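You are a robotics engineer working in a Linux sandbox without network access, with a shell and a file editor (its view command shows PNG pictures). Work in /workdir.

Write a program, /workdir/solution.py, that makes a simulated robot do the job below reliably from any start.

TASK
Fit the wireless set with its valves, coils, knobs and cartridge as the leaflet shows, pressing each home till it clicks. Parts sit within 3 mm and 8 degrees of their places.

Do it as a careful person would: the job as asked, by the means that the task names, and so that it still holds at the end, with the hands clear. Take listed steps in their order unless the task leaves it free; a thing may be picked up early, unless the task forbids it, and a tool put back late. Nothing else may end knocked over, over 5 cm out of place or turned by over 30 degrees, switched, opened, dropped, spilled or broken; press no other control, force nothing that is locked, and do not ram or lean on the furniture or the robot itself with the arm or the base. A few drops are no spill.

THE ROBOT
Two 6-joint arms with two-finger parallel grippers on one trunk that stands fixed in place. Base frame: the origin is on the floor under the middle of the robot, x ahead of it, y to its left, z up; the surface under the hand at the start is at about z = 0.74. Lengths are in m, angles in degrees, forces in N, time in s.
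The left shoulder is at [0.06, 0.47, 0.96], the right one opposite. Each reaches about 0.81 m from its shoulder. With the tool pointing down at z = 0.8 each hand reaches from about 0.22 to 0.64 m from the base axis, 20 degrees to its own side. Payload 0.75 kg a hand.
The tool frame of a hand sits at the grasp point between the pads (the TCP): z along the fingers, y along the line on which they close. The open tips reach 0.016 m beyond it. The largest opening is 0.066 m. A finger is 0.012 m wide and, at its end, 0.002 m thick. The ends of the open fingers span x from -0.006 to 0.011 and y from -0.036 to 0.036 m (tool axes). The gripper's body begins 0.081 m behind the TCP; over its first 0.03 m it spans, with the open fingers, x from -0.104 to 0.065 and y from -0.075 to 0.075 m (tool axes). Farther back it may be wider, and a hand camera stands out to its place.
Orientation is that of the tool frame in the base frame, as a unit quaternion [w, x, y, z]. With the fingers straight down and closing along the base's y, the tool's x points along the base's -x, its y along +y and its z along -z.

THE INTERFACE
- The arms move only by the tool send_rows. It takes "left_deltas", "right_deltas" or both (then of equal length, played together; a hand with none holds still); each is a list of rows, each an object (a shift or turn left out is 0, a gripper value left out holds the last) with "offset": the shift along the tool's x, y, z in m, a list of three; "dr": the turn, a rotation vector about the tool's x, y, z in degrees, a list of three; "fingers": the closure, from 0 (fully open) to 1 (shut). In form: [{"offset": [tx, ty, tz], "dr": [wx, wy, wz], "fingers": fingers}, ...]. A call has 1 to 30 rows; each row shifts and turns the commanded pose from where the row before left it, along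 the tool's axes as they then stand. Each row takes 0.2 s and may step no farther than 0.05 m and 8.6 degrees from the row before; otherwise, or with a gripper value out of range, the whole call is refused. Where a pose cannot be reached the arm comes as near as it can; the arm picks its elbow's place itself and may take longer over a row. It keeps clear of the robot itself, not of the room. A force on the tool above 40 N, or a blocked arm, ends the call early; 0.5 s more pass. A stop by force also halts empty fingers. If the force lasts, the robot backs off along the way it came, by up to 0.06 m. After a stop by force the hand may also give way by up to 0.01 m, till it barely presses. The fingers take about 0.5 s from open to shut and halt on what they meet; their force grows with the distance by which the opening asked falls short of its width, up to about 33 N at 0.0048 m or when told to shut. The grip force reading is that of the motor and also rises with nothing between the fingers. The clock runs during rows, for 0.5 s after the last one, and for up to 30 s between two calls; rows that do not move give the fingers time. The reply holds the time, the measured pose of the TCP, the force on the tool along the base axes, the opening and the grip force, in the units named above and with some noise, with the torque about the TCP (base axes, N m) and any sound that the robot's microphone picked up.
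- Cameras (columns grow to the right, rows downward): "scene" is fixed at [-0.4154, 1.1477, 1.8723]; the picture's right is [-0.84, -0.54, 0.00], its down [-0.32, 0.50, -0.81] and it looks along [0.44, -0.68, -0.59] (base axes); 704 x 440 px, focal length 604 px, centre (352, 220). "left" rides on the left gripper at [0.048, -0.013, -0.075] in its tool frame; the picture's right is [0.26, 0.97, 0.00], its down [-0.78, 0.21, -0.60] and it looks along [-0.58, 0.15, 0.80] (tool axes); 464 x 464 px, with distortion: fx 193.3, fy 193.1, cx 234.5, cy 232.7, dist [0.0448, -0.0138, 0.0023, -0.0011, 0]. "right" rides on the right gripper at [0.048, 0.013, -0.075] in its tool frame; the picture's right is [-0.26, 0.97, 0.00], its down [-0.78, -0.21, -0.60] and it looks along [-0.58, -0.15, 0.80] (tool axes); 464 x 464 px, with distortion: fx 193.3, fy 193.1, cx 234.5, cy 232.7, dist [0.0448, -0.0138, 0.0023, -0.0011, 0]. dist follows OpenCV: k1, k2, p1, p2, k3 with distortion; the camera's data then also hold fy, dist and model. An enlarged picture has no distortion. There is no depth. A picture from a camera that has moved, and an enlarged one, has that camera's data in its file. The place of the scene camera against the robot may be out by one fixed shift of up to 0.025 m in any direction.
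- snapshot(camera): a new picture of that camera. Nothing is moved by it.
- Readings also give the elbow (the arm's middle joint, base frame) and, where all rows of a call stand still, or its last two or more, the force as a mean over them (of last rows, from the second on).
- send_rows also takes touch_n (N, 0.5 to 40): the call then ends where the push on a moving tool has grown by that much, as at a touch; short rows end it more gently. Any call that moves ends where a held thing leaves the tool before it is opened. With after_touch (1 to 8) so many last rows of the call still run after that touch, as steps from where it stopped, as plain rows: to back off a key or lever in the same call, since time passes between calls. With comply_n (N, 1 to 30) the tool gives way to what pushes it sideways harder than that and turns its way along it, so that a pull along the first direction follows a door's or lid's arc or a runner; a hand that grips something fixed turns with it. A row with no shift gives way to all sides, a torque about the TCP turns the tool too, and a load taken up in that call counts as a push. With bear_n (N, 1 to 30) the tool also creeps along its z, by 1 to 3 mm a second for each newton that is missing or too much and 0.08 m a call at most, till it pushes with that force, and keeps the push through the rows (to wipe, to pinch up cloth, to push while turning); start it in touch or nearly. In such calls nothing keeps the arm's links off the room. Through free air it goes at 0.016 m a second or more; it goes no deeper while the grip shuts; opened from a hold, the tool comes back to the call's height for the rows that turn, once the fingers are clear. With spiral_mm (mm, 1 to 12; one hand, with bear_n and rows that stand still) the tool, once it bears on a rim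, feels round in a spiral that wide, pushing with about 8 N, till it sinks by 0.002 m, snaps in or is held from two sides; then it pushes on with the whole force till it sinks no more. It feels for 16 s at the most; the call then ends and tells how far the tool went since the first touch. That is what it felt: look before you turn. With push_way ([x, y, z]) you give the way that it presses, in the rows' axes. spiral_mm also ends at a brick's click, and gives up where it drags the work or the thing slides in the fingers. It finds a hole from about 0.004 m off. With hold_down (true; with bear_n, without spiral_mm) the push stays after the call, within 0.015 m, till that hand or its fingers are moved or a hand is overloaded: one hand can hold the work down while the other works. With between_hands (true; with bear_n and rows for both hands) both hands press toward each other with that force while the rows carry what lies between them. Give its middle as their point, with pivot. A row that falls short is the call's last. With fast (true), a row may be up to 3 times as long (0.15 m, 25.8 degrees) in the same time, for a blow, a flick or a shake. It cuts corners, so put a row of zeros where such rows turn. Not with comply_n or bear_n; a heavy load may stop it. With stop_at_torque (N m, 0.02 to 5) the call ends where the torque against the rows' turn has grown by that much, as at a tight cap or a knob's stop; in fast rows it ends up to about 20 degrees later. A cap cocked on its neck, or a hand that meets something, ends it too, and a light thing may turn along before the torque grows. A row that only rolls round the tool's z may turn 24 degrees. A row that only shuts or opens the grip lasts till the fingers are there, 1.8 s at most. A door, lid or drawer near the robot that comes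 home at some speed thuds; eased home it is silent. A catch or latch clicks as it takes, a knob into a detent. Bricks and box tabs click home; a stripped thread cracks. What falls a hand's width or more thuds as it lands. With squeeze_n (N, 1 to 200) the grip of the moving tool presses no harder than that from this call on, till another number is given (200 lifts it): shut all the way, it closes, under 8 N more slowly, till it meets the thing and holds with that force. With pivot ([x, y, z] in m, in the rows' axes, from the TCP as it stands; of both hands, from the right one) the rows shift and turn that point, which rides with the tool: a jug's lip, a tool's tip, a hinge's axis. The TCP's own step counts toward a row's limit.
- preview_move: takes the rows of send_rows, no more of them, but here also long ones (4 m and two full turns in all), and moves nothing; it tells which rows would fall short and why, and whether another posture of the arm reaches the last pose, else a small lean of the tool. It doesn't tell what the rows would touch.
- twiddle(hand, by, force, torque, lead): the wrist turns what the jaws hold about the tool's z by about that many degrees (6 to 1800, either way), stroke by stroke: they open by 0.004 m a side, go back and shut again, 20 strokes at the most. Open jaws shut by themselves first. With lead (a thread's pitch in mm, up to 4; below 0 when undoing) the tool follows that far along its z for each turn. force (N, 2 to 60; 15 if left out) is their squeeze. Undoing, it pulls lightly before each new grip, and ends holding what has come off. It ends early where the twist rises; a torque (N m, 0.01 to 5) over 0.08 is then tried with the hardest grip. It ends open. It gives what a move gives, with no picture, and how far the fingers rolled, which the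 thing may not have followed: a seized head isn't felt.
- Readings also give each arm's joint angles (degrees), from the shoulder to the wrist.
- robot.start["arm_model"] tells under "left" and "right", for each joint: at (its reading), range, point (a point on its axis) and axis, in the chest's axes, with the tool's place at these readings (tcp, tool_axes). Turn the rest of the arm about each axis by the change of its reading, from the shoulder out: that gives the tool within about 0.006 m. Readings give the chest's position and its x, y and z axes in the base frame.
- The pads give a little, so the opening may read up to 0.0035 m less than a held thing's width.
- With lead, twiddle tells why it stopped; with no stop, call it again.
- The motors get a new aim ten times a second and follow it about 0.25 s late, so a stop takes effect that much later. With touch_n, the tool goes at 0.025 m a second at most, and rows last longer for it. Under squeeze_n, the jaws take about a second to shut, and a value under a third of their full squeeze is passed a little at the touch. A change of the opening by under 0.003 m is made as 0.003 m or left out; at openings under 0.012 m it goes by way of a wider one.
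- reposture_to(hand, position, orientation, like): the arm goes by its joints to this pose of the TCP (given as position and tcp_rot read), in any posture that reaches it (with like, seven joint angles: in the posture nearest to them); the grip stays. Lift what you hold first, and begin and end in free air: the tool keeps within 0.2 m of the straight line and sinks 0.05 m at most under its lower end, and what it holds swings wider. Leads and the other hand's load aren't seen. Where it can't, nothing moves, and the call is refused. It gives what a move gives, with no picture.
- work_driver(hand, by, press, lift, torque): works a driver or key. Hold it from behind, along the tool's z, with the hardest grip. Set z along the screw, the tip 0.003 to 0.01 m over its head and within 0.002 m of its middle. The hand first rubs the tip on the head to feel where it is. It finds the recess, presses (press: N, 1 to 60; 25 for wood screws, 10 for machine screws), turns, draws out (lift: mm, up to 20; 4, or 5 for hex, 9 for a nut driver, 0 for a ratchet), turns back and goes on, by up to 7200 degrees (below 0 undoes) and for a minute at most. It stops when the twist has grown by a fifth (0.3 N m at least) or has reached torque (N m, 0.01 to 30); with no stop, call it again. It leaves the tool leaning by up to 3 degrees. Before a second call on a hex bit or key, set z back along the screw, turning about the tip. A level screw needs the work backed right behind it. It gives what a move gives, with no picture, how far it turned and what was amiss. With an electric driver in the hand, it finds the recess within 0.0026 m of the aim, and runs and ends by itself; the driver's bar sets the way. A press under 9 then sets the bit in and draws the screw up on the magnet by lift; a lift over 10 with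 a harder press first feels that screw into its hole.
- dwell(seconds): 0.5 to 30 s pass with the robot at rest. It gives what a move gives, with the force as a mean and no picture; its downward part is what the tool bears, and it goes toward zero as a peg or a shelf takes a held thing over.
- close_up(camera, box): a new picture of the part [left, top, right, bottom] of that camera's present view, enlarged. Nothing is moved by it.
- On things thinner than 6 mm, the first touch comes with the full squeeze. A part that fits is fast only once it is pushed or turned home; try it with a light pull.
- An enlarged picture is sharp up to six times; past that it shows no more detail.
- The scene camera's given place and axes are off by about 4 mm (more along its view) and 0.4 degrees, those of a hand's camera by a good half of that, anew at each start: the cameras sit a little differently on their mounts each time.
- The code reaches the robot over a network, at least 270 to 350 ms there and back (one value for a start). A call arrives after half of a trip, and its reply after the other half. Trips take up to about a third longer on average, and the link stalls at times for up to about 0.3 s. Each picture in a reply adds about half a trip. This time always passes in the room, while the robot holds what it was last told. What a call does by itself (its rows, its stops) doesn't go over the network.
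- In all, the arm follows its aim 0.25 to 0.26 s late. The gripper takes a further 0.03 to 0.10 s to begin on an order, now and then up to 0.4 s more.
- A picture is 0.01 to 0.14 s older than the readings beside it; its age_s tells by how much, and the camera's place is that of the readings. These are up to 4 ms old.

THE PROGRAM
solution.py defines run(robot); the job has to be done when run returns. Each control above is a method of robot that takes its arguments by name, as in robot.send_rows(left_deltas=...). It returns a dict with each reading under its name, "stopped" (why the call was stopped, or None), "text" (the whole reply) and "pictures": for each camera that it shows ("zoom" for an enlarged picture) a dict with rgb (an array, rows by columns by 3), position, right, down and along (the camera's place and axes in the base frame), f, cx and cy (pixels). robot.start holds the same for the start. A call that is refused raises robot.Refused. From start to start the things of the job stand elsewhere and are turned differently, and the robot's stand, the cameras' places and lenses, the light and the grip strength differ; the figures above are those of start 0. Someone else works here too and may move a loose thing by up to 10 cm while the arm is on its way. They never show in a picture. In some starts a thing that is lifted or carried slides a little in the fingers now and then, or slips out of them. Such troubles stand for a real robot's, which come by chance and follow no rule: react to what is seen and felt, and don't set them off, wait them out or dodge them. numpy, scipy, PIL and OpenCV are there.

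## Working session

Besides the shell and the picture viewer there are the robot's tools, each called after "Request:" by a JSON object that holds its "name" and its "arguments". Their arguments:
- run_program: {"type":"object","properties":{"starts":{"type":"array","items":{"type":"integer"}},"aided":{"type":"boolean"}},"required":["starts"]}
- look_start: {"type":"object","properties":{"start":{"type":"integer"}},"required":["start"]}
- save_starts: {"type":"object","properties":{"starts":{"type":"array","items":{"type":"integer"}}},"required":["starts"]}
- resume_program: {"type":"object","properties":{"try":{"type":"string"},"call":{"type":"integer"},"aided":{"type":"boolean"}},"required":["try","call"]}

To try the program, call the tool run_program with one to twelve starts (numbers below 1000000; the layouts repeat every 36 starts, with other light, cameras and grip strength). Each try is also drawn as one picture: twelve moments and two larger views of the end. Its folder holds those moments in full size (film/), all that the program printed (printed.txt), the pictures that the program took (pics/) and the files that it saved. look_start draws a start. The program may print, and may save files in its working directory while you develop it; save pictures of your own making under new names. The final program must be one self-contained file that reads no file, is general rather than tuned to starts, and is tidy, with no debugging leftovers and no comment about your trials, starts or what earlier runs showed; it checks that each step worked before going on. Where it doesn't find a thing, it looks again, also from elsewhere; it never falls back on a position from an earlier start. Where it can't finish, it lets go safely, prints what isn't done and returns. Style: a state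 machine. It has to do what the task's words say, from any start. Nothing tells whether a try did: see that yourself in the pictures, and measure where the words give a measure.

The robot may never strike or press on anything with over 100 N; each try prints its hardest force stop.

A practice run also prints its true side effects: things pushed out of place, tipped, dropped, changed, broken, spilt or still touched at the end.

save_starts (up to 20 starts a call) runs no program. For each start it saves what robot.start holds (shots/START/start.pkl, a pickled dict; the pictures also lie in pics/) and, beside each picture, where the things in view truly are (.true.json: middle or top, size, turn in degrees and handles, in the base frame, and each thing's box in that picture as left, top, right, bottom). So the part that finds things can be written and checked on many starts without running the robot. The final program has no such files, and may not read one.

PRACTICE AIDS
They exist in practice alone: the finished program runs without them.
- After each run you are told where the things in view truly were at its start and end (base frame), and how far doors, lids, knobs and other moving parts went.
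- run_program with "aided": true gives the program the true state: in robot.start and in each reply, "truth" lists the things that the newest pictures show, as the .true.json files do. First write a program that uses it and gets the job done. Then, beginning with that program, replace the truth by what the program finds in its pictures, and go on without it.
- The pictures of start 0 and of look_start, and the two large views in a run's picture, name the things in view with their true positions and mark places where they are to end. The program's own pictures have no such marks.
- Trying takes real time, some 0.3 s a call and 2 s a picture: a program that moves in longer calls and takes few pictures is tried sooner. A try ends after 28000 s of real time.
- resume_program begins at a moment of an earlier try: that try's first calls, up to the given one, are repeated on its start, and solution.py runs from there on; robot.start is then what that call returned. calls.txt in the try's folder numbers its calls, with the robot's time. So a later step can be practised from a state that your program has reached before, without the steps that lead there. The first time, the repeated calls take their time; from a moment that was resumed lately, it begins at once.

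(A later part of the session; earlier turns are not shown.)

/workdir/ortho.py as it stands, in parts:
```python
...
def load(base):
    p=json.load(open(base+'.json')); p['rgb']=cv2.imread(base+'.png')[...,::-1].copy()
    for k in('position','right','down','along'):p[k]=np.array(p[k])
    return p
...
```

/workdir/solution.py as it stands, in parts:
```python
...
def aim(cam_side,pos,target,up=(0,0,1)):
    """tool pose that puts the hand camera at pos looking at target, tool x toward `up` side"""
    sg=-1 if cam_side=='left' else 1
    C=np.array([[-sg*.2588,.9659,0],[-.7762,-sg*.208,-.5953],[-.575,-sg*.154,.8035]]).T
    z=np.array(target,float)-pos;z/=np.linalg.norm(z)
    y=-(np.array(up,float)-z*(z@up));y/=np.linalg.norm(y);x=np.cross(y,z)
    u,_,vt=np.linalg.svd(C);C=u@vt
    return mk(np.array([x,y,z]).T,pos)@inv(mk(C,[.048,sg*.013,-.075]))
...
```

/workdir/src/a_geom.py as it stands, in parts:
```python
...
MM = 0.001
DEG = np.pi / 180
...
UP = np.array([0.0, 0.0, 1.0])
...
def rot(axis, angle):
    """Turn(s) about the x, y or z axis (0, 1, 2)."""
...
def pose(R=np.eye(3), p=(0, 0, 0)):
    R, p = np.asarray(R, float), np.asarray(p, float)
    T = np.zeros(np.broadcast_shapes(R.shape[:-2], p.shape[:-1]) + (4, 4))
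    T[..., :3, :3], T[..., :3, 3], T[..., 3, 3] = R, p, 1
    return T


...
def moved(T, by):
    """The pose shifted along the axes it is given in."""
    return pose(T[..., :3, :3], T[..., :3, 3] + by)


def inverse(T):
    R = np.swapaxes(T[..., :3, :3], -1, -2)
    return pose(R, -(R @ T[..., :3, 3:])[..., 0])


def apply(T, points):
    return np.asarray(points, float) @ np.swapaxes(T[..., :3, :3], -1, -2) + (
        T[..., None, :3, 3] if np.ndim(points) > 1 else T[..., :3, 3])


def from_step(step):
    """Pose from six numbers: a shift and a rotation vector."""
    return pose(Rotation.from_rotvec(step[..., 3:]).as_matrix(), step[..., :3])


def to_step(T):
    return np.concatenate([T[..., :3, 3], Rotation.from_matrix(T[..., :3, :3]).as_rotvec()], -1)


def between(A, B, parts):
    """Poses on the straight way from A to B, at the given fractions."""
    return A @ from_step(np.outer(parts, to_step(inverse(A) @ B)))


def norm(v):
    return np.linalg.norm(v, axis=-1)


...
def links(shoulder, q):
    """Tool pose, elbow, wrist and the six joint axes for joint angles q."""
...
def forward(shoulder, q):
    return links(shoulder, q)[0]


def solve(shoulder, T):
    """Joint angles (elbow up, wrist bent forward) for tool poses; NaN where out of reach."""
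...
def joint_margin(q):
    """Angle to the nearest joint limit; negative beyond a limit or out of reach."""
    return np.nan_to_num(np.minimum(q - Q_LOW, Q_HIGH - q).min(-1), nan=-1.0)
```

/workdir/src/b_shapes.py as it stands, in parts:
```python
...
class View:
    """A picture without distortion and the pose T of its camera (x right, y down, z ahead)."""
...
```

```bash
cd /workdir
cat > src/d_arm.py <<'E'


# ---------------------------------------------------------------- one arm

class Trouble(Exception):
    """A step did not work; the state machine looks again and retries."""


OPEN = 66 * MM
ROW_TIME = 0.2
FAST, SLOW, CREEP = 0.16, 0.06, 0.015
SAG = np.array([0, -0.5, -0.5, 0, -0.3, 0]) * DEG
FRICTION = np.array([0.27, 0.6, 0.4, 0.13, 0.1, 0.25]) * DEG
STIFFNESS = np.array([45, 70, 220, 30, 100, 12.0])
HARD_LOW = np.array([-170, -100, 15, -174, 6, -174]) * DEG
HARD_HIGH = np.array([170, 69.5, 175, 174, 125, 174]) * DEG


class Arm:
    """Moves by joint angles. q are true angles: the readings plus the errors that calibration has found."""

    def __init__(self, robot, side):
        sign = 1 if side == "right" else -1
        self.robot, self.side = robot, side
        self.shoulder = np.array([0.06, -0.47 * sign, 0.96])
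        self.signs = np.array([sign, 1, 1, sign, 1, sign])
        self.nominal_mount = pose(rot(2, (90 + 14.85 * sign) * DEG) @ rot(0, -36.65 * DEG),
                                  np.array([47.7, 12.7 * sign, -75]) * MM)
        self.errors = np.zeros(12)
        self.sounds = []
        self.note(robot.start)
        droop = self.read[1] + self.read[2] + self.read[4] - np.pi
        self.aim = self.read - np.clip(droop, 0, 2 * DEG) * SAG / SAG.sum()
        self.lead, self.friction = SAG.copy(), FRICTION.copy()

    def note(self, reply):
        """Take the readings over; the position refines the rounded joint angles."""
        q = np.delete(reply[self.side + "_joint angles"], 2) * DEG * self.signs
        J = self.jacobian(q)[:3]
        miss = reply[self.side + "_position"] - forward(self.shoulder, q)[:3, 3]
        self.read = q + J.T @ np.linalg.solve(J @ J.T + 0.01 * np.eye(3), miss)
        self.width = reply[self.side + "_width"]
        self.force = np.array(reply.get(self.side + "_mean force", reply[self.side + "_wrist_force"]))

    def jacobian(self, q, point=None):
        T, elbow, wrist, axes = links(self.shoulder, q)
        pivots = np.array([self.shoulder, self.shoulder, elbow, wrist, wrist, wrist])
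        return np.c_[np.cross(axes, (T[:3, 3] if point is None else point) - pivots), axes].T

    @property
    def q(self):
        return self.read + self.errors[:6]

    @property
    def tool(self):
        return forward(self.shoulder, self.q)

    @property
    def mount(self):
        return self.nominal_mount @ from_step(self.errors[6:])

    def camera(self, read, errors):
        return forward(self.shoulder, read + errors[:6]) @ self.nominal_mount @ from_step(errors[6:])

    def send(self, rows, **options):
        reply = self.robot.send_rows(**{self.side + "_deltas": rows}, **options)
        self.note(reply)
        self.sounds += [line for line in reply["text"].splitlines() if "click" in line]
        if reply["stopped"] or "out of reach" in reply["text"]:
            self.aim = self.read.copy()
            raise Trouble(f"the {self.side} arm was stopped: {reply['stopped'] or 'out of reach'}")

    def play(self, aims):
        """One row for each set of joint aims."""
        aims = np.clip(aims, HARD_LOW, HARD_HIGH)
        for first in range(0, len(aims), 30):
            poses = forward(self.shoulder, np.vstack([self.aim, aims[first:first + 30]]))
            self.aim = aims[first:first + 30][-1]
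            self.send([{"offset": step[:3].tolist(), "dr": (step[3:] / DEG).tolist()}
                       for step in to_step(inverse(poses[:-1]) @ poses[1:])])

    def glide(self, path, speed=FAST):
        """Follow a path of joint angles from here, leading each joint by its sag and friction."""
        corners = np.vstack([self.q, path])
        fine = np.concatenate([np.linspace(a, b, 20, endpoint=False) for a, b in zip(corners, corners[1:])]
                              + [corners[-1:]])
        poses = forward(self.shoulder, fine)
        steps = to_step(inverse(poses[:-1]) @ poses[1:])
        turn = np.maximum(norm(steps[:, 3:]), np.abs(np.diff(fine, axis=0)).max(1))
        rows = np.r_[0, np.cumsum(np.maximum(norm(steps[:, :3]), turn * 0.28) / (speed * ROW_TIME) + 1e-9)]
        count = int(np.ceil(rows[-1]))
        marks = np.r_[0, 0.4, np.arange(1, count), count - 0.4, count] * rows[-1] / count
        points = np.stack([np.interp(marks, rows, angles) for angles in fine.T], 1)
        way = np.diff(points, axis=0)
        way = np.clip(way / np.maximum(0.1 * np.abs(way).max(1, keepdims=True), 1e-9), -1, 1)
        rest = points[1:] - self.errors[:6] + self.lead
        aims = rest + self.friction * way
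        self.play(np.vstack([aims, aims[-1], rest[-1]]))
        self.lead = np.clip(self.lead + (corners[-1] - self.q) * np.abs(way[-1]), SAG - 2 * DEG, SAG + 2 * DEG)
        self.friction = FRICTION.copy()

    def nudge(self, q, rows=1):
        """A small step to q, from which the joints' sag and friction are learned."""
        step = q - self.q
        way = np.sign(step) * (np.abs(step) > np.array([0.015, 0.015, 0.02, 0.05, 0.05, 0.12]) * DEG)
        rest = q - self.errors[:6] + self.lead
        aims = rest + self.friction * way - np.outer(np.linspace(1, 0, rows + 1)[1:], step)
        self.play(np.vstack([aims, aims[-1], aims[-1], rest]))
        short = np.clip(q - self.q, -0.5 * DEG, 0.5 * DEG) * np.abs(way)
        friction = np.clip(self.friction + short * way / 2, 0.3 * FRICTION, 2 * FRICTION)
        self.lead += short - (friction - self.friction) * way
        self.friction = friction

    def miss(self, q):
        """How far the tool is from where q puts it; a degree counts as half a millimetre."""
        step = to_step(inverse(forward(self.shoulder, q)) @ self.tool)
        return np.hypot(norm(step[:3]), 0.03 * norm(step[3:]))

    def settle(self, q, within):
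        for _ in range(6):
            if self.miss(q) < within:
                break
            self.nudge(q)

    def joints_for(self, T):
        q = solve(self.shoulder, T)
        if not np.all((q - self.errors[:6] > HARD_LOW) & (q - self.errors[:6] < HARD_HIGH)):
            raise Trouble(f"the {self.side} arm cannot reach there")
        return q

    def straight(self, T, speed=SLOW):
        self.glide(self.joints_for(between(self.tool, T, np.linspace(0, 1, 7)[1:])), speed)

    def grip(self, width, **options):
        self.send([{"fingers": float(np.clip(1 - width / OPEN, 0, 1))}], **options)

    def look(self, at=None, size=0.0):
        """The camera's whole view, or an enlarged one of that size round a point."""
        camera, frame = self.camera(self.read, self.errors), np.array([0, 0, 464, 464])
        if at is not None:
            spot = apply(inverse(camera), at)
            half = np.clip(193 * size / 2 / max(spot[2], 0.03), 39, 232)
            middle = np.clip(232 + 193 * spot[:2] / max(spot[2], 0.03), half, 464 - half)
            frame = np.r_[middle - half, middle + half].round()
        view = View(self.robot.close_up(camera=self.side, box=[int(n) for n in frame])["pictures"]["zoom"])
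        view.T, view.arm, view.read = camera, self, self.read.copy()
        return view
E
cat > src/e6.py <<'E'
import pickle
DOWN=np.diag([-1.,1,-1])
def run(robot):
    rng=np.random.default_rng(1);out=[];np.set_printoptions(precision=2,suppress=True,linewidth=150)
    for s,sg,spots in(('left',-1,[(.3,.25),(.6,.35)]),('right',1,[(.3,-.35)])):
        A=Arm(robot,s);A.glide([np.radians([-sg*10,-20,95,0,100,0])]);A.grip(0)
    for s,sg,spots in(('left',-1,[(.29,.47,0,0),(.62,.42,0,40),(.6,.43,60,40)]),):
        A=A if s=='right' else ARMS[s]
E
cat > src/e6.py <<'E'
import pickle
DOWN=np.diag([-1.,1,-1])
def run(robot):
    rng=np.random.default_rng(1);out=[];np.set_printoptions(precision=2,suppress=True,linewidth=150)
    for s,sg,spots in(('left',-1,[(.62,.38,0,0),(.62,.38,0,45),(.62,.38,-60,40)]),('right',1,[(.7,-.5,0,40),(.29,-.33,30,0),(.68,-.5,60,45)])):
        A=Arm(robot,s);home=np.radians([-sg*10,-20,95,0,100,0]);A.glide([home]);A.grip(0)
        for x,y,yaw,tilt in spots:
            R=rot(2,yaw*DEG)@rot(1,-tilt*DEG)@DOWN;T=pose(R,np.array([x,y,.78])-R[:,2]*.016)
            q=solve(A.shoulder,moved(T,.1*UP));print(s,q/DEG)
            if joint_margin(q)<0:continue
            A.glide([q]);print('arrive',A.miss(q)/MM);A.straight(T)
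            for k in range(4):
                q=A.joints_for(T@from_step(rng.normal(size=6)*np.r_[[1.5*MM]*3,[.7*DEG]*3]));m=[A.miss(q)]
                for i in range(4):A.nudge(q);m.append(A.miss(q))
                A.send([{}]*10);print(np.array(m)/MM,'2.5s later %.2f'%(A.miss(q)/MM))
            print('lead',A.lead/DEG,'fric',A.friction/DEG)
            D=[]
            try:
              a0=forward(A.shoulder,A.aim)
              for i in range(45):
                a0=moved(a0,-.003*UP);A.play([solve(A.shoulder,a0)]*3);A.send([{}]*3) if A.force[2]>8 else 0;D.append((A.aim,A.read,A.force,A.lead.copy()))
                if norm(A.force)>27:break
              for d in([4,0,0],[0,0,0],[-4,0,0],[0,0,0],[0,6,0],[0,-6,0],[0,0,0]):
                A.play([solve(A.shoulder,moved(a0,np.array(d)*MM))]*3);A.send([{}]*3);D.append((A.aim,A.read,A.force,A.lead.copy()))
            except Trouble as e: print(e)
            out.append((s,D));A.straight(moved(T,.1*UP))
        A.glide([home])
    pickle.dump(out,open('out.pkl','wb'))
E
cat src/a_geom.py src/b_shapes.py src/d_arm.py src/e6.py > solution.py
```

```text
(no output)
```

Request:
{"name": "run_program", "arguments": {"starts": [8]}}

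```text
start 8: the program crashed; ended at 599 s after 324 calls; force stops 0; side effects: none; picture: runs/009_start8/film.png
truly, at the start (base frame, m): wireless set middle [0.44, -0.046, 0.782], turned -90.0 degrees; radio valve middle [0.412, -0.513, 0.758], turned -128.0 degrees; radio valve middle [0.282, -0.211, 0.758], turned 41.0 degrees; radio valve middle [0.385, -0.437, 0.758], turned 102.0 degrees; red coil middle [0.365, 0.394, 0.749], turned 173.0 degrees; green coil middle [0.597, 0.008, 0.749], turned 15.0 degrees; tuning knob middle [0.388, 0.212, 0.751], turned 81.0 degrees; tuning knob middle [0.393, 0.304, 0.751], turned -5.0 degrees; yellow cartridge middle [0.586, -0.298, 0.746], turned -178.0 degrees; coil block middle [0.495, 0.264, 0.752], turned -90.0 degrees; cartridge rest middle [0.38, -0.346, 0.746], turned -90.0 degrees; valve block middle [0.485, -0.373, 0.752], turned -93.0 degrees
truly, at the end (base frame, m): wireless set middle [0.44, -0.046, 0.782], turned -90.0 degrees; radio valve middle [0.412, -0.513, 0.758], turned -128.0 degrees; radio valve middle [0.282, -0.211, 0.758], turned 41.0 degrees; radio valve middle [0.385, -0.437, 0.758], turned 102.0 degrees; red coil middle [0.365, 0.394, 0.749], turned 173.0 degrees; green coil middle [0.597, 0.008, 0.749], turned 15.0 degrees; tuning knob middle [0.388, 0.212, 0.751], turned 81.0 degrees; tuning knob middle [0.393, 0.304, 0.751], turned -5.0 degrees; yellow cartridge middle [0.586, -0.298, 0.746], turned -178.0 degrees; valve block middle [0.485, -0.373, 0.752], turned -93.0 degrees; cartridge rest middle [0.38, -0.346, 0.746], turned -90.0 degrees; leaflet middle [0.754, -0.084, 0.873], turned -90.0 degrees
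5s later 1.44
[4.83 2.6  1.43 0.28 0.41] 2.5s later 0.39
[1.73 1.07 1.25 2.13 2.83] 2.5s later 2.11
lead [ 0.02 -0.52 -1.   -0.47  0.1   0.09] fric [0.2  0.85 0.42 0.04 0.06 0.07]
left [  3.51  34.75  80.35 -45.16  54.22  87.41]
arrive 1.8976435056115812
[2.38 1.13 2.55 0.7  3.14] 2.5s later 2.85
[2.7  0.51 1.27 1.26 2.16] 2.5s later 2.19
[3.87 2.49 1.69 0.88 0.63] 2.5s later 0.84
[1.67 1.   1.   0.34 1.58] 2.5s later 1.78
lead [-0.   -0.72 -1.15 -0.46 -0.03  0.23] fric [0.33 0.79 0.28 0.17 0.15 0.44]
right [-3.42 36.73 76.77  4.91 26.64 -7.02]
arrive 12.827526773362418
[2.35 3.11 2.58 3.07 2.51] 2.5s later 3.17
[1.67 2.06 0.94 3.15 1.14] 2.5s later 2.02
[2.07 2.   2.61 1.58 1.42] 2.5s later 1.10
[1.72 1.95 1.54 1.96 1.34] 2.5s later 1.09
lead [ 0.14 -0.8  -1.09 -1.26 -0.26  1.05] fric [0.28 0.78 0.49 0.04 0.04 0.15]
right [ 31.33  -7.17 131.54   0.    55.62   1.33]
arrive 7.706573172836805
[3.44 1.28 1.61 0.49 0.59] 2.5s later 0.55
[4.07 1.6  3.41 1.89 0.83] 2.5s later 1.19
[4.61 1.6  0.52 1.17 0.67] 2.5s later 0.61
[2.85 1.08 1.4  1.58 0.75] 2.5s later 0.84
lead [-0.14 -0.44 -0.21  0.01  0.05 -0.08] fric [0.24 0.52 0.29 0.26 0.03 0.23]
right [-16.6   52.44  49.72  46.33  72.   -89.32]
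arrive 12.613407704457565
[12.66  9.53 10.    9.68  8.24] 2.5s later 8.24
[4.65 7.58 8.77 7.68 7.72] 2.5s later 7.80
Traceback (most recent call last):
  File "solution.py", line 517, in run
    for i in range(4):A.nudge(q);m.append(A.miss(q))
                      ~~~~~~~^^^
  File "solution.py", line 464, in nudge
    self.play(np.vstack([aims, aims[-1], aims[-1], rest]))
    ~~~~~~~~~^^^^^^^^^^^^^^^^^^^^^^^^^^^^^^^^^^^^^^^^^^^^^
  File "solution.py", line 435, in play
    self.send([{"offset": step[:3].tolist(), "dr": (step[3:] / DEG).tolist()}
    ~~~~~~~~~^^^^^^^^^^^^^^^^^^^^^^^^^^^^^^^^^^^^^^^^^^^^^^^^^^^^^^^^^^^^^^^^
  File "solution.py", line 427, in send
    raise Trouble(f"the {self.side} arm was stopped: {reply['stopped'] or 'out of reach'}")
<run_path>.Trouble: the right arm was stopped: stopped in row 4 (right hand): the arm was blocked (forearm on something outside); the commanded pose is now the measured one
```

```bash
cd /workdir && head -30 runs/009_start8/printed.txt; cat > src/e7.py <<'E'
import pickle
def run(robot):
    rng=np.random.default_rng(1);out=[]
    A=Arm(robot,'right');A.glide([np.radians([-10,-20,95,0,100,0])]);A.glide([np.radians([15,20,90,15,45,10])])
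    base=A.aim.copy()
    def rec(tag): out.append((tag,A.aim.copy(),A.read.copy(),A.force.copy()))
    A.send([{}]*10);rec('0')
    # all joints: staircase
    for v in np.r_[np.arange(0,1.5,.15),np.arange(1.5,-1.5,-.15),np.arange(-1.5,.61,.15)]:
        A.play([base+v*DEG*np.array([1,1,-1,1,1,1])]);rec('stair')
    # single joints: bigger steps out and back
    for j in range(6):
        for v in(1.2,0,-1.2,0):
            A.play([base+v*DEG*np.eye(6)[j]]);rec('j%d'%j)
    pickle.dump(out,open('out.pkl','wb'))
E
cat src/a_geom.py src/b_shapes.py src/d_arm.py src/e7.py > solution.py
```

```text
left [-9.13 49.75 42.67  0.   87.58 -9.13]
arrive 8.199405279401375
[3.43 1.27 1.32 0.78 1.13] 2.5s later 1.18
[1.71 3.51 1.7  3.31 1.6 ] 2.5s later 1.43
[2.89 1.63 0.57 1.03 4.46] 2.5s later 3.71
[3.19 2.86 4.04 1.97 1.05] 2.5s later 1.51
lead [-0.02 -0.98 -1.22  0.02 -0.18 -0.22] fric [0.33 0.78 0.43 0.04 0.03 0.28]
left [-12.46  23.83 102.52  43.59  12.78 -51.75]
arrive 7.195428082134257
[5.29 2.2  0.41 1.67 1.01] 2.5s later 0.93
[7.54 2.12 1.69 1.38 1.73] 2.5s later 1.44
[4.83 2.6  1.43 0.28 0.41] 2.5s later 0.39
[1.73 1.07 1.25 2.13 2.83] 2.5s later 2.11
lead [ 0.02 -0.52 -1.   -0.47  0.1   0.09] fric [0.2  0.85 0.42 0.04 0.06 0.07]
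left [  3.51  34.75  80.35 -45.16  54.22  87.41]
arrive 1.8976435056115812
[2.38 1.13 2.55 0.7  3.14] 2.5s later 2.85
[2.7  0.51 1.27 1.26 2.16] 2.5s later 2.19
[3.87 2.49 1.69 0.88 0.63] 2.5s later 0.84
[1.67 1.   1.   0.34 1.58] 2.5s later 1.78
lead [-0.   -0.72 -1.15 -0.46 -0.03  0.23] fric [0.33 0.79 0.28 0.17 0.15 0.44]
right [-3.42 36.73 76.77  4.91 26.64 -7.02]
arrive 12.827526773362418
[2.35 3.11 2.58 3.07 2.51] 2.5s later 3.17
[1.67 2.06 0.94 3.15 1.14] 2.5s later 2.02
[2.07 2.   2.61 1.58 1.42] 2.5s later 1.10
[1.72 1.95 1.54 1.96 1.34] 2.5s later 1.09
lead [ 0.14 -0.8  -1.09 -1.26 -0.26  1.05] fric [0.28 0.78 0.49 0.04 0.04 0.15]
right [ 31.33  -7.17 131.54   0.    55.62   1.33]
arrive 7.706573172836805
```

Request:
{"name": "run_program", "arguments": {"starts": [8]}}

```text
start 8: the program ran to its end; ended at 88 s after 72 calls; force stops 0; side effects: none; picture: runs/010_start8/film.png
truly, at the start (base frame, m): wireless set middle [0.44, -0.046, 0.782], turned -90.0 degrees; radio valve middle [0.412, -0.513, 0.758], turned -128.0 degrees; radio valve middle [0.282, -0.211, 0.758], turned 41.0 degrees; radio valve middle [0.385, -0.437, 0.758], turned 102.0 degrees; red coil middle [0.365, 0.394, 0.749], turned 173.0 degrees; green coil middle [0.597, 0.008, 0.749], turned 15.0 degrees; tuning knob middle [0.388, 0.212, 0.751], turned 81.0 degrees; tuning knob middle [0.393, 0.304, 0.751], turned -5.0 degrees; yellow cartridge middle [0.586, -0.298, 0.746], turned -178.0 degrees; coil block middle [0.495, 0.264, 0.752], turned -90.0 degrees; cartridge rest middle [0.38, -0.346, 0.746], turned -90.0 degrees; valve block middle [0.485, -0.373, 0.752], turned -93.0 degrees
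truly, at the end (base frame, m): wireless set middle [0.44, -0.046, 0.782], turned -90.0 degrees; radio valve middle [0.412, -0.513, 0.758], turned -128.0 degrees; radio valve middle [0.282, -0.211, 0.758], turned 41.0 degrees; radio valve middle [0.385, -0.437, 0.758], turned 102.0 degrees; red coil middle [0.365, 0.394, 0.749], turned 173.0 degrees; green coil middle [0.597, 0.008, 0.749], turned 15.0 degrees; tuning knob middle [0.388, 0.212, 0.751], turned 81.0 degrees; tuning knob middle [0.393, 0.304, 0.751], turned -5.0 degrees; yellow cartridge middle [0.586, -0.298, 0.746], turned -178.0 degrees; valve block middle [0.485, -0.373, 0.752], turned -93.0 degrees; cartridge rest middle [0.38, -0.346, 0.746], turned -90.0 degrees; leaflet middle [0.754, -0.084, 0.873], turned -90.0 degrees; coil block middle [0.495, 0.264, 0.752], turned -90.0 degrees
```

```bash
cd /workdir && cat > t.py <<'E'
from devlib import *
np.set_printoptions(precision=2)
O=pickle.load(open('runs/010_start8/out.pkl','rb'));a0,r0=O[0][1:3]
print((a0-r0)/DEG)
for t,a,r,f in O: print(t,'%5.2f'%((a-a0)[0 if t in('0','stair') else int(t[1])]/DEG),' '.join('%5.2f'%x for x in (r-r0)/DEG*([1,1,-1,1,1,1] if t=='stair' else 1)),f.round(1))
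E
python t.py
```

```text
[ 0.03 -0.75 -0.51  0.21 -0.56 -0.1 ]
0  0.00  0.00  0.00  0.00  0.00  0.00  0.00 [ 0.2  0.3 -0.3]
stair  0.00 -0.00 -0.00  0.01  0.00 -0.01  0.00 [ 0.1  0.3 -0.4]
stair  0.15  0.02 -0.01  0.01  0.51 -0.10 -0.10 [ 0.1  0.3 -0.8]
stair  0.30  0.02 -0.00  0.01  0.41 -0.21 -0.10 [ 1.4 -0.5  0.5]
stair  0.45  0.04  0.03  0.02  0.61 -0.22  0.00 [-2.8 -0.7  0. ]
stair  0.60  0.31  0.01  0.02  0.53  0.29  0.50 [-8.4 -2.4 -0.7]
stair  0.75  0.43  0.04  0.18  0.50  0.40  0.70 [-8.6 -3.  -1.1]
stair  0.90  0.53  0.24  0.42  1.51  0.77  0.40 [-6.8 -2.8  0.4]
stair  1.05  0.65  0.28  0.51  1.31  0.57  0.60 [-3.7 -2.   0.3]
stair  1.20  0.85  0.49  0.66  1.31  1.03  0.90 [-6.7 -2.9 -0.7]
stair  1.35  0.98  0.59  0.73  1.40  0.98  1.00 [-7.8 -2.9 -1.1]
stair  1.50  1.28  0.67  0.73  1.52  0.96  1.30 [-8.4 -2.8 -0.2]
stair  1.35  1.32  0.76  0.91  1.73  1.08  1.20 [-4.8 -0.2  0.5]
stair  1.20  1.32  0.77  0.94  1.73  1.09  1.20 [-6.3 -1.5 -0.4]
stair  1.05  1.28  0.78  0.97  1.22  1.13  1.30 [-3.3 -0.6  0. ]
stair  0.90  1.24  0.79  0.91  1.21  0.40  0.90 [4.8 2.1 1.3]
stair  0.75  0.93  0.80  0.93  1.21  0.48  0.60 [3.1 1.9 0.2]
stair  0.60  0.70  0.79  0.90  1.23  0.48  0.30 [ 4.2  1.  -0.6]
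stair  0.45  0.64  0.78  0.88  0.81  0.49  0.30 [6.3 2.6 0.3]
stair  0.30  0.48  0.77  0.59  0.62  0.09  0.10 [8.3 2.8 0.2]
stair  0.15  0.45  0.74  0.43  0.41 -0.13  0.10 [ 5.6  2.4 -1.4]
stair  0.00  0.14  0.70  0.38  0.31 -0.08  0.00 [ 8.5  2.7 -0.8]
stair -0.15  0.04  0.64  0.29  0.21 -0.10 -0.30 [ 8.7  3.6 -1.3]
stair -0.30 -0.29  0.59  0.27  0.30 -0.08 -0.60 [ 7.9  3.7 -2.1]
stair -0.45 -0.32  0.29 -0.05  0.10 -0.53 -1.00 [ 8.7  3.7 -0.7]
stair -0.60 -0.38  0.21 -0.07 -0.29 -0.52 -0.70 [ 8.7  2.3 -1.9]
stair -0.75 -0.54 -0.09 -0.50 -0.39 -1.10 -0.70 [10.3  3.8 -1.3]
stair -0.90 -0.65 -0.16 -0.60 -0.49 -1.21 -0.90 [ 7.5  2.6 -1.6]
stair -1.05 -0.88 -0.35 -0.75 -0.50 -1.18 -1.20 [ 9.2  3.9 -1.8]
stair -1.20 -1.03 -0.40 -0.80 -0.58 -1.10 -1.40 [ 8.3  2.5 -1.3]
stair -1.35 -1.38 -0.61 -1.01 -0.80 -1.52 -1.90 [ 8.3  2.7 -1.1]
stair -1.50 -1.52 -0.69 -1.06 -0.98 -1.42 -1.80 [ 7.4  2.1 -1.4]
stair -1.35 -1.52 -0.71 -1.07 -0.98 -1.41 -1.80 [ 9.5  2.5 -0.7]
stair -1.20 -1.52 -0.74 -1.13 -1.08 -1.49 -1.50 [ 7.6  1.5 -1.1]
stair -1.05 -1.48 -0.76 -1.14 -0.70 -1.48 -1.50 [ 5.3  0.3 -1.4]
stair -0.90 -1.26 -0.76 -1.14 -0.59 -1.48 -1.40 [ 6.5  1.2 -0.1]
stair -0.75 -1.01 -0.81 -1.19 -0.67 -0.90 -0.90 [-3.6 -1.6 -1.9]
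stair -0.60 -0.82 -0.79 -1.12 -0.68 -0.88 -0.70 [ 0.6 -0.4 -1.8]
stair -0.45 -0.80 -0.78 -1.11 -0.20 -0.90 -0.70 [-2.5 -0.6 -0.7]
stair -0.30 -0.73 -0.80 -1.09 -0.18 -0.90 -0.70 [-2.  -1.4 -0.5]
stair -0.15 -0.51 -0.77 -0.85 -0.17 -0.44 -0.40 [-7.2 -2.1 -0.8]
stair  0.00 -0.32 -0.80 -0.73 -0.18 -0.27 -0.10 [-8.2 -3.4 -0.5]
stair  0.15 -0.26 -0.55 -0.33 -0.09 -0.10  0.00 [-6.8 -2.5 -1. ]
stair  0.30 -0.20 -0.28 -0.20  0.90  0.09 -0.30 [-8.7 -2.1  0.1]
stair  0.45 -0.06 -0.19 -0.03  0.81  0.12 -0.20 [-8.3 -2.7 -0.6]
stair  0.60  0.16 -0.14 -0.00  0.92  0.09  0.10 [-9.3 -2.6 -0.8]
j0  1.20  0.68 -0.12 -0.09  0.42  0.19 -0.20 [-1.6 -0.5 -1.1]
j0  0.00  0.19 -0.11 -0.09  0.52 -0.31 -0.30 [1.9 0.6 0.3]
j0 -1.20 -1.04 -0.14 -0.06  0.31 -0.19 -0.30 [ 0.6  0.6 -0.5]
j0  0.00 -0.41 -0.10 -0.08  0.22 -0.21 -0.20 [0.4 0.  0.9]
j1  1.20 -0.37  0.32 -0.07  0.21 -0.28 -0.20 [-0.3 -0.2  3.3]
j1  0.00 -0.37  0.35 -0.03  0.20  0.03 -0.20 [ 3.7  0.8 -2.2]
j1 -1.20 -0.33 -0.25 -0.09  0.32  0.29 -0.20 [ 1.1  0.1 -3.3]
j1  0.00 -0.34 -0.28 -0.09  0.31  0.11 -0.30 [-3.9 -1.3 -0.1]
j2  1.20 -0.33 -0.26  0.53  0.32 -0.09 -0.30 [3.5 1.2 1.9]
j2  0.00 -0.34 -0.26  0.51  0.22 -0.00 -0.20 [-5.9 -2.2 -2.1]
j2 -1.20 -0.30 -0.26 -0.73 -0.07 -0.02  0.10 [-4.9 -1.8 -2.1]
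j2  0.00 -0.31 -0.26 -0.60  0.30  0.09 -0.30 [3.5 0.5 1.6]
j3  1.20 -0.27 -0.27 -0.29  1.01 -0.30 -0.10 [4.7 1.7 0.7]
j3  0.00 -0.27 -0.25 -0.29  0.51 -0.21 -0.10 [ 1.1 -0.6  1.6]
j3 -1.20 -0.27 -0.27 -0.21 -0.59 -0.41 -0.10 [4.2 1.7 1. ]
j3  0.00 -0.25 -0.26 -0.22  0.21 -0.22 -0.20 [ 0.2  0.  -0.3]
j4  1.20 -0.26 -0.28 -0.19  0.21  0.60 -0.20 [3.  0.2 0.3]
j4  0.00 -0.23 -0.25 -0.20  0.22 -0.01 -0.20 [-0.8 -0.9  1.7]
j4 -1.20 -0.27 -0.24 -0.19  0.21 -1.31 -0.20 [-1.3 -0.9  0.9]
j4  0.00 -0.24 -0.25 -0.16  0.21 -0.59 -0.20 [1.9 0.  0.9]
j5  1.20 -0.25 -0.27 -0.10  0.51 -0.21  0.40 [-0.7 -0.3 -0.5]
j5  0.00 -0.23 -0.27 -0.10  0.62 -0.11 -0.30 [ 2.2 -0.1  0. ]
j5 -1.20 -0.22 -0.26 -0.09  0.62 -0.20 -1.20 [ 1.6 -0.1  2. ]
j5  0.00 -0.23 -0.24 -0.11  0.42  0.08 -0.70 [ 0.4 -0.3  0. ]
```

```bash
cd /workdir && cat > src/e7.py <<'E'
import pickle
def run(robot):
    rng=np.random.default_rng(1);out=[]
    A=Arm(robot,'right');A.glide([np.radians([-10,-20,95,0,100,0])]);A.glide([np.radians([15,20,90,15,45,10])])
    cmd=[forward(A.shoulder,A.aim)]
    def go(tag,steps,**k):
        rows=[{'offset':(np.array(s[:3])*MM).tolist(),'dr':list(s[3:])} for s in steps]
        for s in steps: cmd[0]=cmd[0]@from_step(np.r_[np.array(s[:3])*MM,np.array(s[3:])*DEG])
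        A.send(rows,**k);out.append((tag,solve(A.shoulder,cmd[0]),A.read.copy(),A.force.copy()))
    Z=[0]*6
    go('0',[Z]*10)
    for i in range(6): go('tiny',[[0,0,.01,0,0,0]])
    for i in range(14): go('roll',[[0,0,0,0,0,.1]])
    for i in range(14): go('z.3',[[0,0,.3,0,0,0]])
    for i in range(8): go('y15',[[0,15*(-1)**i,0,0,0,0]])
    for i in range(8): go('y15/10',[[0,1.5*(-1)**i,0,0,0,0]]*10)
    for i in range(6): go('touch',[[0,1.5*(-1)**i,0,0,0,0]]*10,touch_n=30)
    pickle.dump(out,open('out.pkl','wb'))
E
cat src/a_geom.py src/b_shapes.py src/d_arm.py src/e7.py > solution.py
```

```text
(no output)
```

Request:
{"name": "run_program", "arguments": {"starts": [8]}}

```text
start 8: the program ran to its end; ended at 98 s after 59 calls; force stops 0; side effects: none; picture: runs/011_start8/film.png
truly, at the start (base frame, m): wireless set middle [0.44, -0.046, 0.782], turned -90.0 degrees; radio valve middle [0.412, -0.513, 0.758], turned -128.0 degrees; radio valve middle [0.282, -0.211, 0.758], turned 41.0 degrees; radio valve middle [0.385, -0.437, 0.758], turned 102.0 degrees; red coil middle [0.365, 0.394, 0.749], turned 173.0 degrees; green coil middle [0.597, 0.008, 0.749], turned 15.0 degrees; tuning knob middle [0.388, 0.212, 0.751], turned 81.0 degrees; tuning knob middle [0.393, 0.304, 0.751], turned -5.0 degrees; yellow cartridge middle [0.586, -0.298, 0.746], turned -178.0 degrees; coil block middle [0.495, 0.264, 0.752], turned -90.0 degrees; cartridge rest middle [0.38, -0.346, 0.746], turned -90.0 degrees; valve block middle [0.485, -0.373, 0.752], turned -93.0 degrees
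truly, at the end (base frame, m): wireless set middle [0.44, -0.046, 0.782], turned -90.0 degrees; radio valve middle [0.412, -0.513, 0.758], turned -128.0 degrees; radio valve middle [0.282, -0.211, 0.758], turned 41.0 degrees; radio valve middle [0.385, -0.437, 0.758], turned 102.0 degrees; red coil middle [0.365, 0.394, 0.749], turned 173.0 degrees; green coil middle [0.597, 0.008, 0.749], turned 15.0 degrees; tuning knob middle [0.388, 0.212, 0.751], turned 81.0 degrees; tuning knob middle [0.393, 0.304, 0.751], turned -5.0 degrees; yellow cartridge middle [0.586, -0.298, 0.746], turned -178.0 degrees; valve block middle [0.485, -0.373, 0.752], turned -93.0 degrees; cartridge rest middle [0.38, -0.346, 0.746], turned -90.0 degrees; leaflet middle [0.754, -0.084, 0.873], turned -90.0 degrees; coil block middle [0.495, 0.264, 0.752], turned -90.0 degrees
```

```bash
cd /workdir && cat > t.py <<'E'
from devlib import *
O=pickle.load(open('runs/011_start8/out.pkl','rb'));a0,r0=O[0][1:3]
for t,a,r,f in O: print('%6s'%t,' '.join('%5.2f'%x for x in (a-a0)/DEG),'|',' '.join('%5.2f'%x for x in (r-r0)/DEG),f.round(0))
E
python t.py
```

```text
     0  0.00  0.00  0.00  0.00  0.00  0.00 |  0.00  0.00  0.00  0.00  0.00  0.00 [ 0.  0. -0.]
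  tiny  0.00  0.00 -0.00  0.00 -0.00 -0.00 | -0.00 -0.00 -0.01  0.00 -0.01  0.00 [ 0.  0. -0.]
  tiny  0.00  0.00 -0.00  0.00 -0.00 -0.00 |  0.01 -0.01 -0.02  0.00 -0.01  0.00 [ 0.  0. -1.]
  tiny  0.00  0.00 -0.00  0.00 -0.00 -0.00 |  0.00  0.00 -0.03  0.00 -0.02  0.00 [ 0.  0. -0.]
  tiny  0.00  0.01 -0.00  0.00 -0.00 -0.00 |  0.00 -0.01 -0.03  0.00 -0.02  0.00 [ 0.  0. -0.]
  tiny  0.00  0.01 -0.00  0.00 -0.01 -0.00 | -0.01 -0.02 -0.02 -0.00 -0.01  0.00 [ 0.  0. -0.]
  tiny  0.00  0.01 -0.00  0.00 -0.01 -0.00 | -0.02 -0.01 -0.03 -0.00 -0.02  0.00 [1. 0. 0.]
  roll  0.00  0.01 -0.00  0.00 -0.01  0.10 | -0.02 -0.02 -0.03 -0.00 -0.02  0.00 [ 1. -0.  0.]
  roll  0.00  0.01 -0.00  0.00 -0.01  0.20 | -0.02 -0.03 -0.04 -0.00 -0.02  0.00 [-0.  1. -0.]
  roll  0.00  0.01 -0.00  0.00 -0.01  0.30 |  0.00 -0.03 -0.04  0.43 -0.24 -0.10 [ 3.  1. -0.]
  roll  0.00  0.01 -0.00  0.00 -0.01  0.40 |  0.00 -0.03 -0.04  0.43 -0.24 -0.10 [3. 0. 1.]
  roll  0.00  0.01 -0.00  0.00 -0.01  0.50 | -0.01 -0.03 -0.03  0.43 -0.24 -0.10 [4. 1. 0.]
  roll  0.00  0.01 -0.00  0.00 -0.01  0.60 |  0.00 -0.05  0.02  0.42 -0.30 -0.10 [ 3.  0. -0.]
  roll  0.00  0.01 -0.00  0.00 -0.01  0.70 |  0.00 -0.05  0.02  0.42 -0.39  0.00 [ 4.  1. -0.]
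  roll  0.00  0.01 -0.00  0.00 -0.01  0.80 | -0.01 -0.05  0.02  0.52 -0.30  0.10 [ 2.  1. -0.]
  roll  0.00  0.01 -0.00  0.00 -0.01  0.90 | -0.01 -0.05  0.02  0.52 -0.30  0.10 [ 0.  0. -0.]
  roll  0.00  0.01 -0.00  0.00 -0.01  1.00 | -0.02 -0.05  0.02  0.62 -0.30  0.10 [ 4.  1. -0.]
  roll  0.00  0.01 -0.00  0.00 -0.01  1.10 | -0.02 -0.05  0.03  0.62 -0.29  0.10 [-0.  1.  0.]
  roll  0.00  0.01 -0.00  0.00 -0.01  1.20 | -0.02 -0.05  0.03  0.62 -0.29  0.10 [-0.  0. -0.]
  roll  0.00  0.01 -0.00  0.00 -0.01  1.30 | -0.03 -0.03  0.00  0.02 -0.31  1.20 [ 2.  1. -1.]
  roll  0.00  0.01 -0.00  0.00 -0.01  1.40 | -0.06 -0.06  0.03  0.41  0.01  1.20 [-2.  0. -1.]
   z.3  0.01  0.05 -0.01  0.00 -0.04  1.40 | -0.06 -0.06  0.01  0.41 -0.00  1.10 [-1.  1. -0.]
   z.3  0.02  0.09 -0.02  0.01 -0.07  1.40 | -0.06 -0.07  0.01  0.41 -0.00  1.10 [-1.  1. -0.]
   z.3  0.02  0.13 -0.03  0.01 -0.10  1.39 | -0.07 -0.06  0.00  0.41 -0.01  1.10 [-1.  1. -0.]
   z.3  0.03  0.17 -0.04  0.02 -0.13  1.39 | -0.07 -0.05 -0.01  0.41 -0.02  1.10 [-4. -1. -1.]
   z.3  0.04  0.21 -0.05  0.02 -0.16  1.39 | -0.06 -0.05 -0.03  0.41 -0.03  1.10 [-3. -1. -0.]
   z.3  0.04  0.25 -0.06  0.02 -0.19  1.39 | -0.07 -0.05 -0.04  0.41 -0.04  1.10 [-3.  0. -0.]
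   z.3  0.05  0.29 -0.07  0.03 -0.23  1.38 | -0.06 -0.07 -0.00  0.41 -0.11  1.10 [-2. -1. -1.]
   z.3  0.06  0.34 -0.08  0.03 -0.26  1.38 | -0.05 -0.07 -0.04  0.41 -0.17  1.10 [-1. -0.  1.]
   z.3  0.07  0.38 -0.09  0.04 -0.29  1.38 | -0.05 -0.07 -0.03  0.41 -0.26  1.10 [-1. -0.  1.]
   z.3  0.07  0.42 -0.10  0.04 -0.32  1.38 | -0.05 -0.06 -0.03  0.41 -0.27  1.10 [-1. -1.  2.]
   z.3  0.08  0.46 -0.12  0.04 -0.35  1.38 | -0.07 -0.05 -0.03  0.50 -0.27  1.00 [-2. -1.  0.]
   z.3  0.09  0.50 -0.13  0.05 -0.38  1.37 | -0.08 -0.01 -0.05  0.50 -0.36  1.00 [-2.  0.  1.]
   z.3  0.09  0.54 -0.14  0.05 -0.41  1.37 | -0.08  0.01 -0.06  0.50 -0.37  1.00 [-4. -1. -0.]
   z.3  0.10  0.58 -0.15  0.06 -0.44  1.37 | -0.08  0.02 -0.07  0.50 -0.39  1.00 [-3. -0.  1.]
   y15  1.85  1.04 -1.85 -1.29  0.35  4.08 |  1.68  0.32 -1.13 -0.68  0.08  3.40 [-9. -3.  0.]
   y15  0.10  0.58 -0.15  0.06 -0.44  1.37 |  0.44  0.33 -0.72  0.21 -0.32  1.60 [4. 1. 2.]
   y15  1.85  1.04 -1.85 -1.29  0.35  4.08 |  1.62  0.33 -1.07 -0.70  0.21  3.50 [-7. -2. -2.]
   y15  0.10  0.58 -0.15  0.06 -0.44  1.37 |  0.26  0.38 -0.71  0.32 -0.23  1.40 [5. 1. 2.]
   y15  1.85  1.04 -1.85 -1.29  0.35  4.08 |  1.45  0.33 -1.01 -0.59  0.09  3.20 [-9. -2. -1.]
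   y15  0.10  0.58 -0.15  0.06 -0.44  1.37 |  0.23  0.36 -0.41  0.41 -0.42  1.20 [5. 1. 2.]
   y15  1.85  1.04 -1.85 -1.29  0.35  4.08 |  1.50  0.34 -1.17 -0.58  0.11  3.30 [-9. -3. -1.]
   y15  0.10  0.58 -0.15  0.06 -0.44  1.37 | -0.07  0.40 -0.80  0.51 -0.30  0.90 [4. 2. 3.]
y15/10  1.85  1.04 -1.85 -1.29  0.35  4.08 |  1.37  0.42 -1.47 -0.68  0.32  3.40 [-8. -3. -1.]
y15/10  0.10  0.58 -0.15  0.06 -0.44  1.37 |  0.26  0.46 -0.70  0.42 -0.22  1.20 [5. 2. 2.]
y15/10  1.85  1.04 -1.85 -1.29  0.35  4.08 |  1.39  0.45 -1.37 -0.68  0.31  3.40 [-9. -3. -0.]
y15/10  0.10  0.58 -0.15  0.06 -0.44  1.37 |  0.26  0.49 -0.66  0.41 -0.27  1.20 [5. 3. 2.]
y15/10  1.85  1.04 -1.85 -1.29  0.35  4.08 |  1.37  0.48 -1.40 -0.68  0.31  3.40 [-7. -3. -1.]
y15/10  0.10  0.58 -0.15  0.06 -0.44  1.37 |  0.28  0.51 -0.70  0.42 -0.29  1.20 [5. 2. 1.]
y15/10  1.85  1.04 -1.85 -1.29  0.35  4.08 |  1.43  0.50 -1.28 -0.69  0.22  3.40 [-7. -3. -1.]
y15/10  0.10  0.58 -0.15  0.06 -0.44  1.37 |  0.31  0.53 -0.89  0.30 -0.10  1.30 [5. 2. 1.]
 touch  1.85  1.04 -1.85 -1.29  0.35  4.08 |  1.39  0.52 -1.47 -0.68  0.32  3.40 [-8. -3. -1.]
 touch  0.10  0.58 -0.15  0.06 -0.44  1.37 |  0.29  0.54 -0.68  0.40 -0.30  1.30 [5. 2. 1.]
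 touch  1.85  1.04 -1.85 -1.29  0.35  4.08 |  1.40  0.57 -1.62 -0.67  0.37  3.40 [-8. -3. -1.]
 touch  0.10  0.58 -0.15  0.06 -0.44  1.37 |  0.32  0.54 -0.70  0.30 -0.21  1.30 [5. 2. 1.]
 touch  1.85  1.04 -1.85 -1.29  0.35  4.08 |  1.29  0.58 -1.18 -0.58  0.19  3.20 [-8. -3. -1.]
 touch  0.10  0.58 -0.15  0.06 -0.44  1.37 |  0.30  0.56 -0.67  0.42 -0.29  1.20 [5. 2. 2.]
```

```bash
cd /workdir && cat > t.py <<'E'
from devlib import *
exec(open('src/d_arm.py').read())
class Rb: start=pickle.load(open('shots/8/start.pkl','rb'))
A=Arm(Rb,'right');B0=forward(A.shoulder,A.aim);print(B0,A.aim/DEG)
O=pickle.load(open('runs/010_start8/out.pkl','rb'))+pickle.load(open('runs/011_start8/out.pkl','rb'))
aim=np.array([o[1] for o in O]);rd=np.array([o[2] for o in O])
T=forward(A.shoulder,aim)
def test(name,fn,D,show=True):
    U=D@T;R=fn(Rotation.from_matrix(U[:,:3,:3])).as_matrix();q=solve(A.shoulder,pose(R,U[:,:3,3]));s=((q-rd)/DEG).std(0)
    if show:print(name,s.round(2),((q-rd)/DEG).mean(0).round(2))
    return norm(s[3:])
D0=pose(np.diag([-1.,1,-1]),B0[:3,3])@inverse(B0)
C={'none':lambda r:r,'quat2':lambda r:Rotation.from_quat(r.as_quat().round(2)),'xyz':lambda r:Rotation.from_euler('xyz',r.as_euler('xyz',True).round(),True),'XYZ':lambda r:Rotation.from_euler('XYZ',r.as_euler('XYZ',True).round(),True),
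 'ZYZ':lambda r:Rotation.from_euler('ZYZ',r.as_euler('ZYZ',True).round(),True),'rv':lambda r:Rotation.from_rotvec(r.as_rotvec(True).round(),True),'mat':lambda r:Rotation.from_matrix(r.as_matrix().round(2)),'rv2':lambda r:Rotation.from_rotvec(r.as_rotvec().round(2))}
for k,f in C.items(): test(k,f,D0)
G=np.arange(-.6,.61,.12)*DEG
for k,f in list(C.items())[1:]:
    b=min((test(k,f,pose(Rotation.from_rotvec([a,b,c]).as_matrix()@np.diag([-1.,1,-1]),B0[:3,3])@inverse(B0),False),a/DEG,b/DEG,c/DEG) for a in G for b in G for c in G);print(k,np.round(b,2))
E
python t.py
```

```text
[[-1.    -0.005 -0.001  0.322]
 [-0.005  1.     0.001 -0.146]
 [ 0.001  0.001 -1.     1.057]
 [ 0.     0.     0.     1.   ]] [50.959 11.222 76.116  0.08  92.662 50.7  ]
none [0.23 0.42 0.38 0.22 0.21 0.26] [ 0.11 -0.83 -0.25 -0.3  -0.59  0.47]
quat2 [0.26 0.43 0.45 0.58 0.43 0.62] [ 0.05 -0.87 -0.14 -0.02 -0.72  0.14]
xyz [0.27 0.4  0.46 0.7  0.54 0.8 ] [ 0.12 -0.9  -0.08 -0.26 -0.85  0.41]
XYZ [0.23 0.44 0.44 0.43 0.36 0.4 ] [ 0.14 -0.77 -0.39 -0.49 -0.39  0.47]
ZYZ [0.23 0.46 0.43 0.33 0.38 0.53] [ 0.08 -0.69 -0.56 -0.33 -0.12  0.33]
rv [0.25 0.43 0.44 0.47 0.38 0.53] [ 0.17 -0.86 -0.21 -0.51 -0.67  0.7 ]
mat [0.23 0.42 0.39 0.26 0.26 0.29] [ 0.12 -0.83 -0.25 -0.35 -0.6   0.49]
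rv2 [0.23 0.42 0.43 0.36 0.36 0.33] [ 0.15 -0.9  -0.1  -0.39 -0.83  0.58]
quat2 [ 0.76 -0.6  -0.24 -0.48]
xyz [0.79 0.24 0.6  0.36]
XYZ [ 0.62 -0.36  0.    0.24]
ZYZ [ 0.57  0.36  0.6  -0.12]
rv [ 0.6  -0.48  0.6  -0.12]
mat [ 0.42 -0.6   0.6  -0.24]
rv2 [ 0.45 -0.36  0.12  0.36]
```

```bash
cd /workdir && cat > src/e7.py <<'E'
import pickle
def run(robot):
    A=Arm(robot,'right');r0=A.read.copy()
    def go(steps,**k):
        A.send([{'offset':(np.array(s[:3])*MM).tolist(),'dr':list(s[3:])} for s in steps],**k)
    for ax in(3,4,5):
        print('axis',ax);L=[]
        for i in range(24):
            s=np.zeros(6);s[ax]=.15;go([s]);L.append((A.read-r0)/DEG)
        for j in(3,4,5): print(j,' '.join('%.1f'%x[j] for x in L))
        go([-s*24]);print(((A.read-r0)/DEG).round(2))
E
cat src/a_geom.py src/b_shapes.py src/d_arm.py src/e7.py > solution.py
```

```text
(no output)
```

Request:
{"name": "run_program", "arguments": {"starts": [8]}}

```text
start 8: the program ran to its end; ended at 83 s after 75 calls; force stops 0; side effects: none; picture: runs/012_start8/film.png
truly, at the start (base frame, m): wireless set middle [0.44, -0.046, 0.782], turned -90.0 degrees; radio valve middle [0.412, -0.513, 0.758], turned -128.0 degrees; radio valve middle [0.282, -0.211, 0.758], turned 41.0 degrees; radio valve middle [0.385, -0.437, 0.758], turned 102.0 degrees; red coil middle [0.365, 0.394, 0.749], turned 173.0 degrees; green coil middle [0.597, 0.008, 0.749], turned 15.0 degrees; tuning knob middle [0.388, 0.212, 0.751], turned 81.0 degrees; tuning knob middle [0.393, 0.304, 0.751], turned -5.0 degrees; yellow cartridge middle [0.586, -0.298, 0.746], turned -178.0 degrees; coil block middle [0.495, 0.264, 0.752], turned -90.0 degrees; cartridge rest middle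 [0.38, -0.346, 0.746], turned -90.0 degrees; valve block middle [0.485, -0.373, 0.752], turned -93.0 degrees
truly, at the end (base frame, m): wireless set middle [0.44, -0.046, 0.782], turned -90.0 degrees; radio valve middle [0.412, -0.513, 0.758], turned -128.0 degrees; radio valve middle [0.282, -0.211, 0.758], turned 41.0 degrees; radio valve middle [0.385, -0.437, 0.758], turned 102.0 degrees; red coil middle [0.365, 0.394, 0.749], turned 173.0 degrees; green coil middle [0.597, 0.008, 0.749], turned 15.0 degrees; tuning knob middle [0.388, 0.212, 0.751], turned 81.0 degrees; tuning knob middle [0.393, 0.304, 0.751], turned -5.0 degrees; yellow cartridge middle [0.586, -0.298, 0.746], turned -178.0 degrees; coil block middle [0.495, 0.264, 0.752], turned -90.0 degrees; cartridge rest middle [0.38, -0.346, 0.746], turned -90.0 degrees; valve block middle [0.485, -0.373, 0.752], turned -93.0 degrees
axis 3
3 0.1 -0.1 -0.1 -0.1 -0.1 -0.3 -0.3 -0.5 -0.5 -0.5 -0.7 -0.7 -0.9 -0.9 -0.9 -1.2 -1.2 -1.4 -1.4 -1.4 -1.6 -1.6 -1.8 -1.8
4 0.1 0.5 0.5 0.5 0.5 0.9 0.8 1.3 1.3 1.3 1.7 1.7 2.0 2.0 2.0 2.5 2.5 2.7 2.7 2.7 3.0 3.0 3.4 3.4
5 0.0 0.0 0.0 0.0 0.0 0.0 0.0 0.1 0.1 0.1 0.2 0.2 0.4 0.4 0.4 0.4 0.4 0.6 0.6 0.6 0.7 0.7 0.7 0.7
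[ 0.25  0.95 -0.63 -0.07  0.41  0.4 ]
axis 4
3 -0.1 -0.1 0.4 0.4 0.4 0.4 0.4 1.0 1.0 1.0 1.0 1.5 1.5 1.5 1.5 1.6 1.6 2.1 2.1 2.1 2.3 2.3 2.3 2.3
4 0.0 -0.0 0.4 0.4 0.4 0.5 0.5 0.9 0.9 0.9 1.0 1.5 1.5 1.5 1.5 1.9 1.9 1.9 1.9 1.9 2.6 2.6 2.9 2.9
5 0.2 0.2 0.0 0.0 0.0 0.0 0.0 -0.3 -0.3 -0.3 -0.3 -0.6 -0.6 -0.6 -0.6 -0.6 -0.6 -0.8 -0.8 -0.9 -1.1 -1.1 -1.1 -1.1
[-0.37  1.01 -0.81  0.31  0.39 -0.6 ]
axis 5
3 0.2 0.2 0.2 0.2 0.2 0.2 0.2 0.1 0.1 0.1 0.1 0.1 0.1 0.1 0.1 0.1 0.1 0.1 0.1 0.1 0.1 0.1 0.1 0.1
4 0.1 0.2 -0.1 -0.1 0.1 0.1 0.1 -0.2 -0.2 -0.2 -0.2 -0.1 -0.1 0.0 0.0 -0.0 0.0 0.0 0.0 0.0 0.0 0.0 0.0 0.1
5 -0.6 -0.1 -0.1 -0.1 0.4 0.4 0.4 1.0 1.0 1.0 1.4 1.4 1.4 1.9 1.9 1.9 2.2 2.3 2.3 2.8 2.8 2.8 3.2 3.2
[-0.19  0.44 -0.07  0.11  0.06  0.3 ]
```

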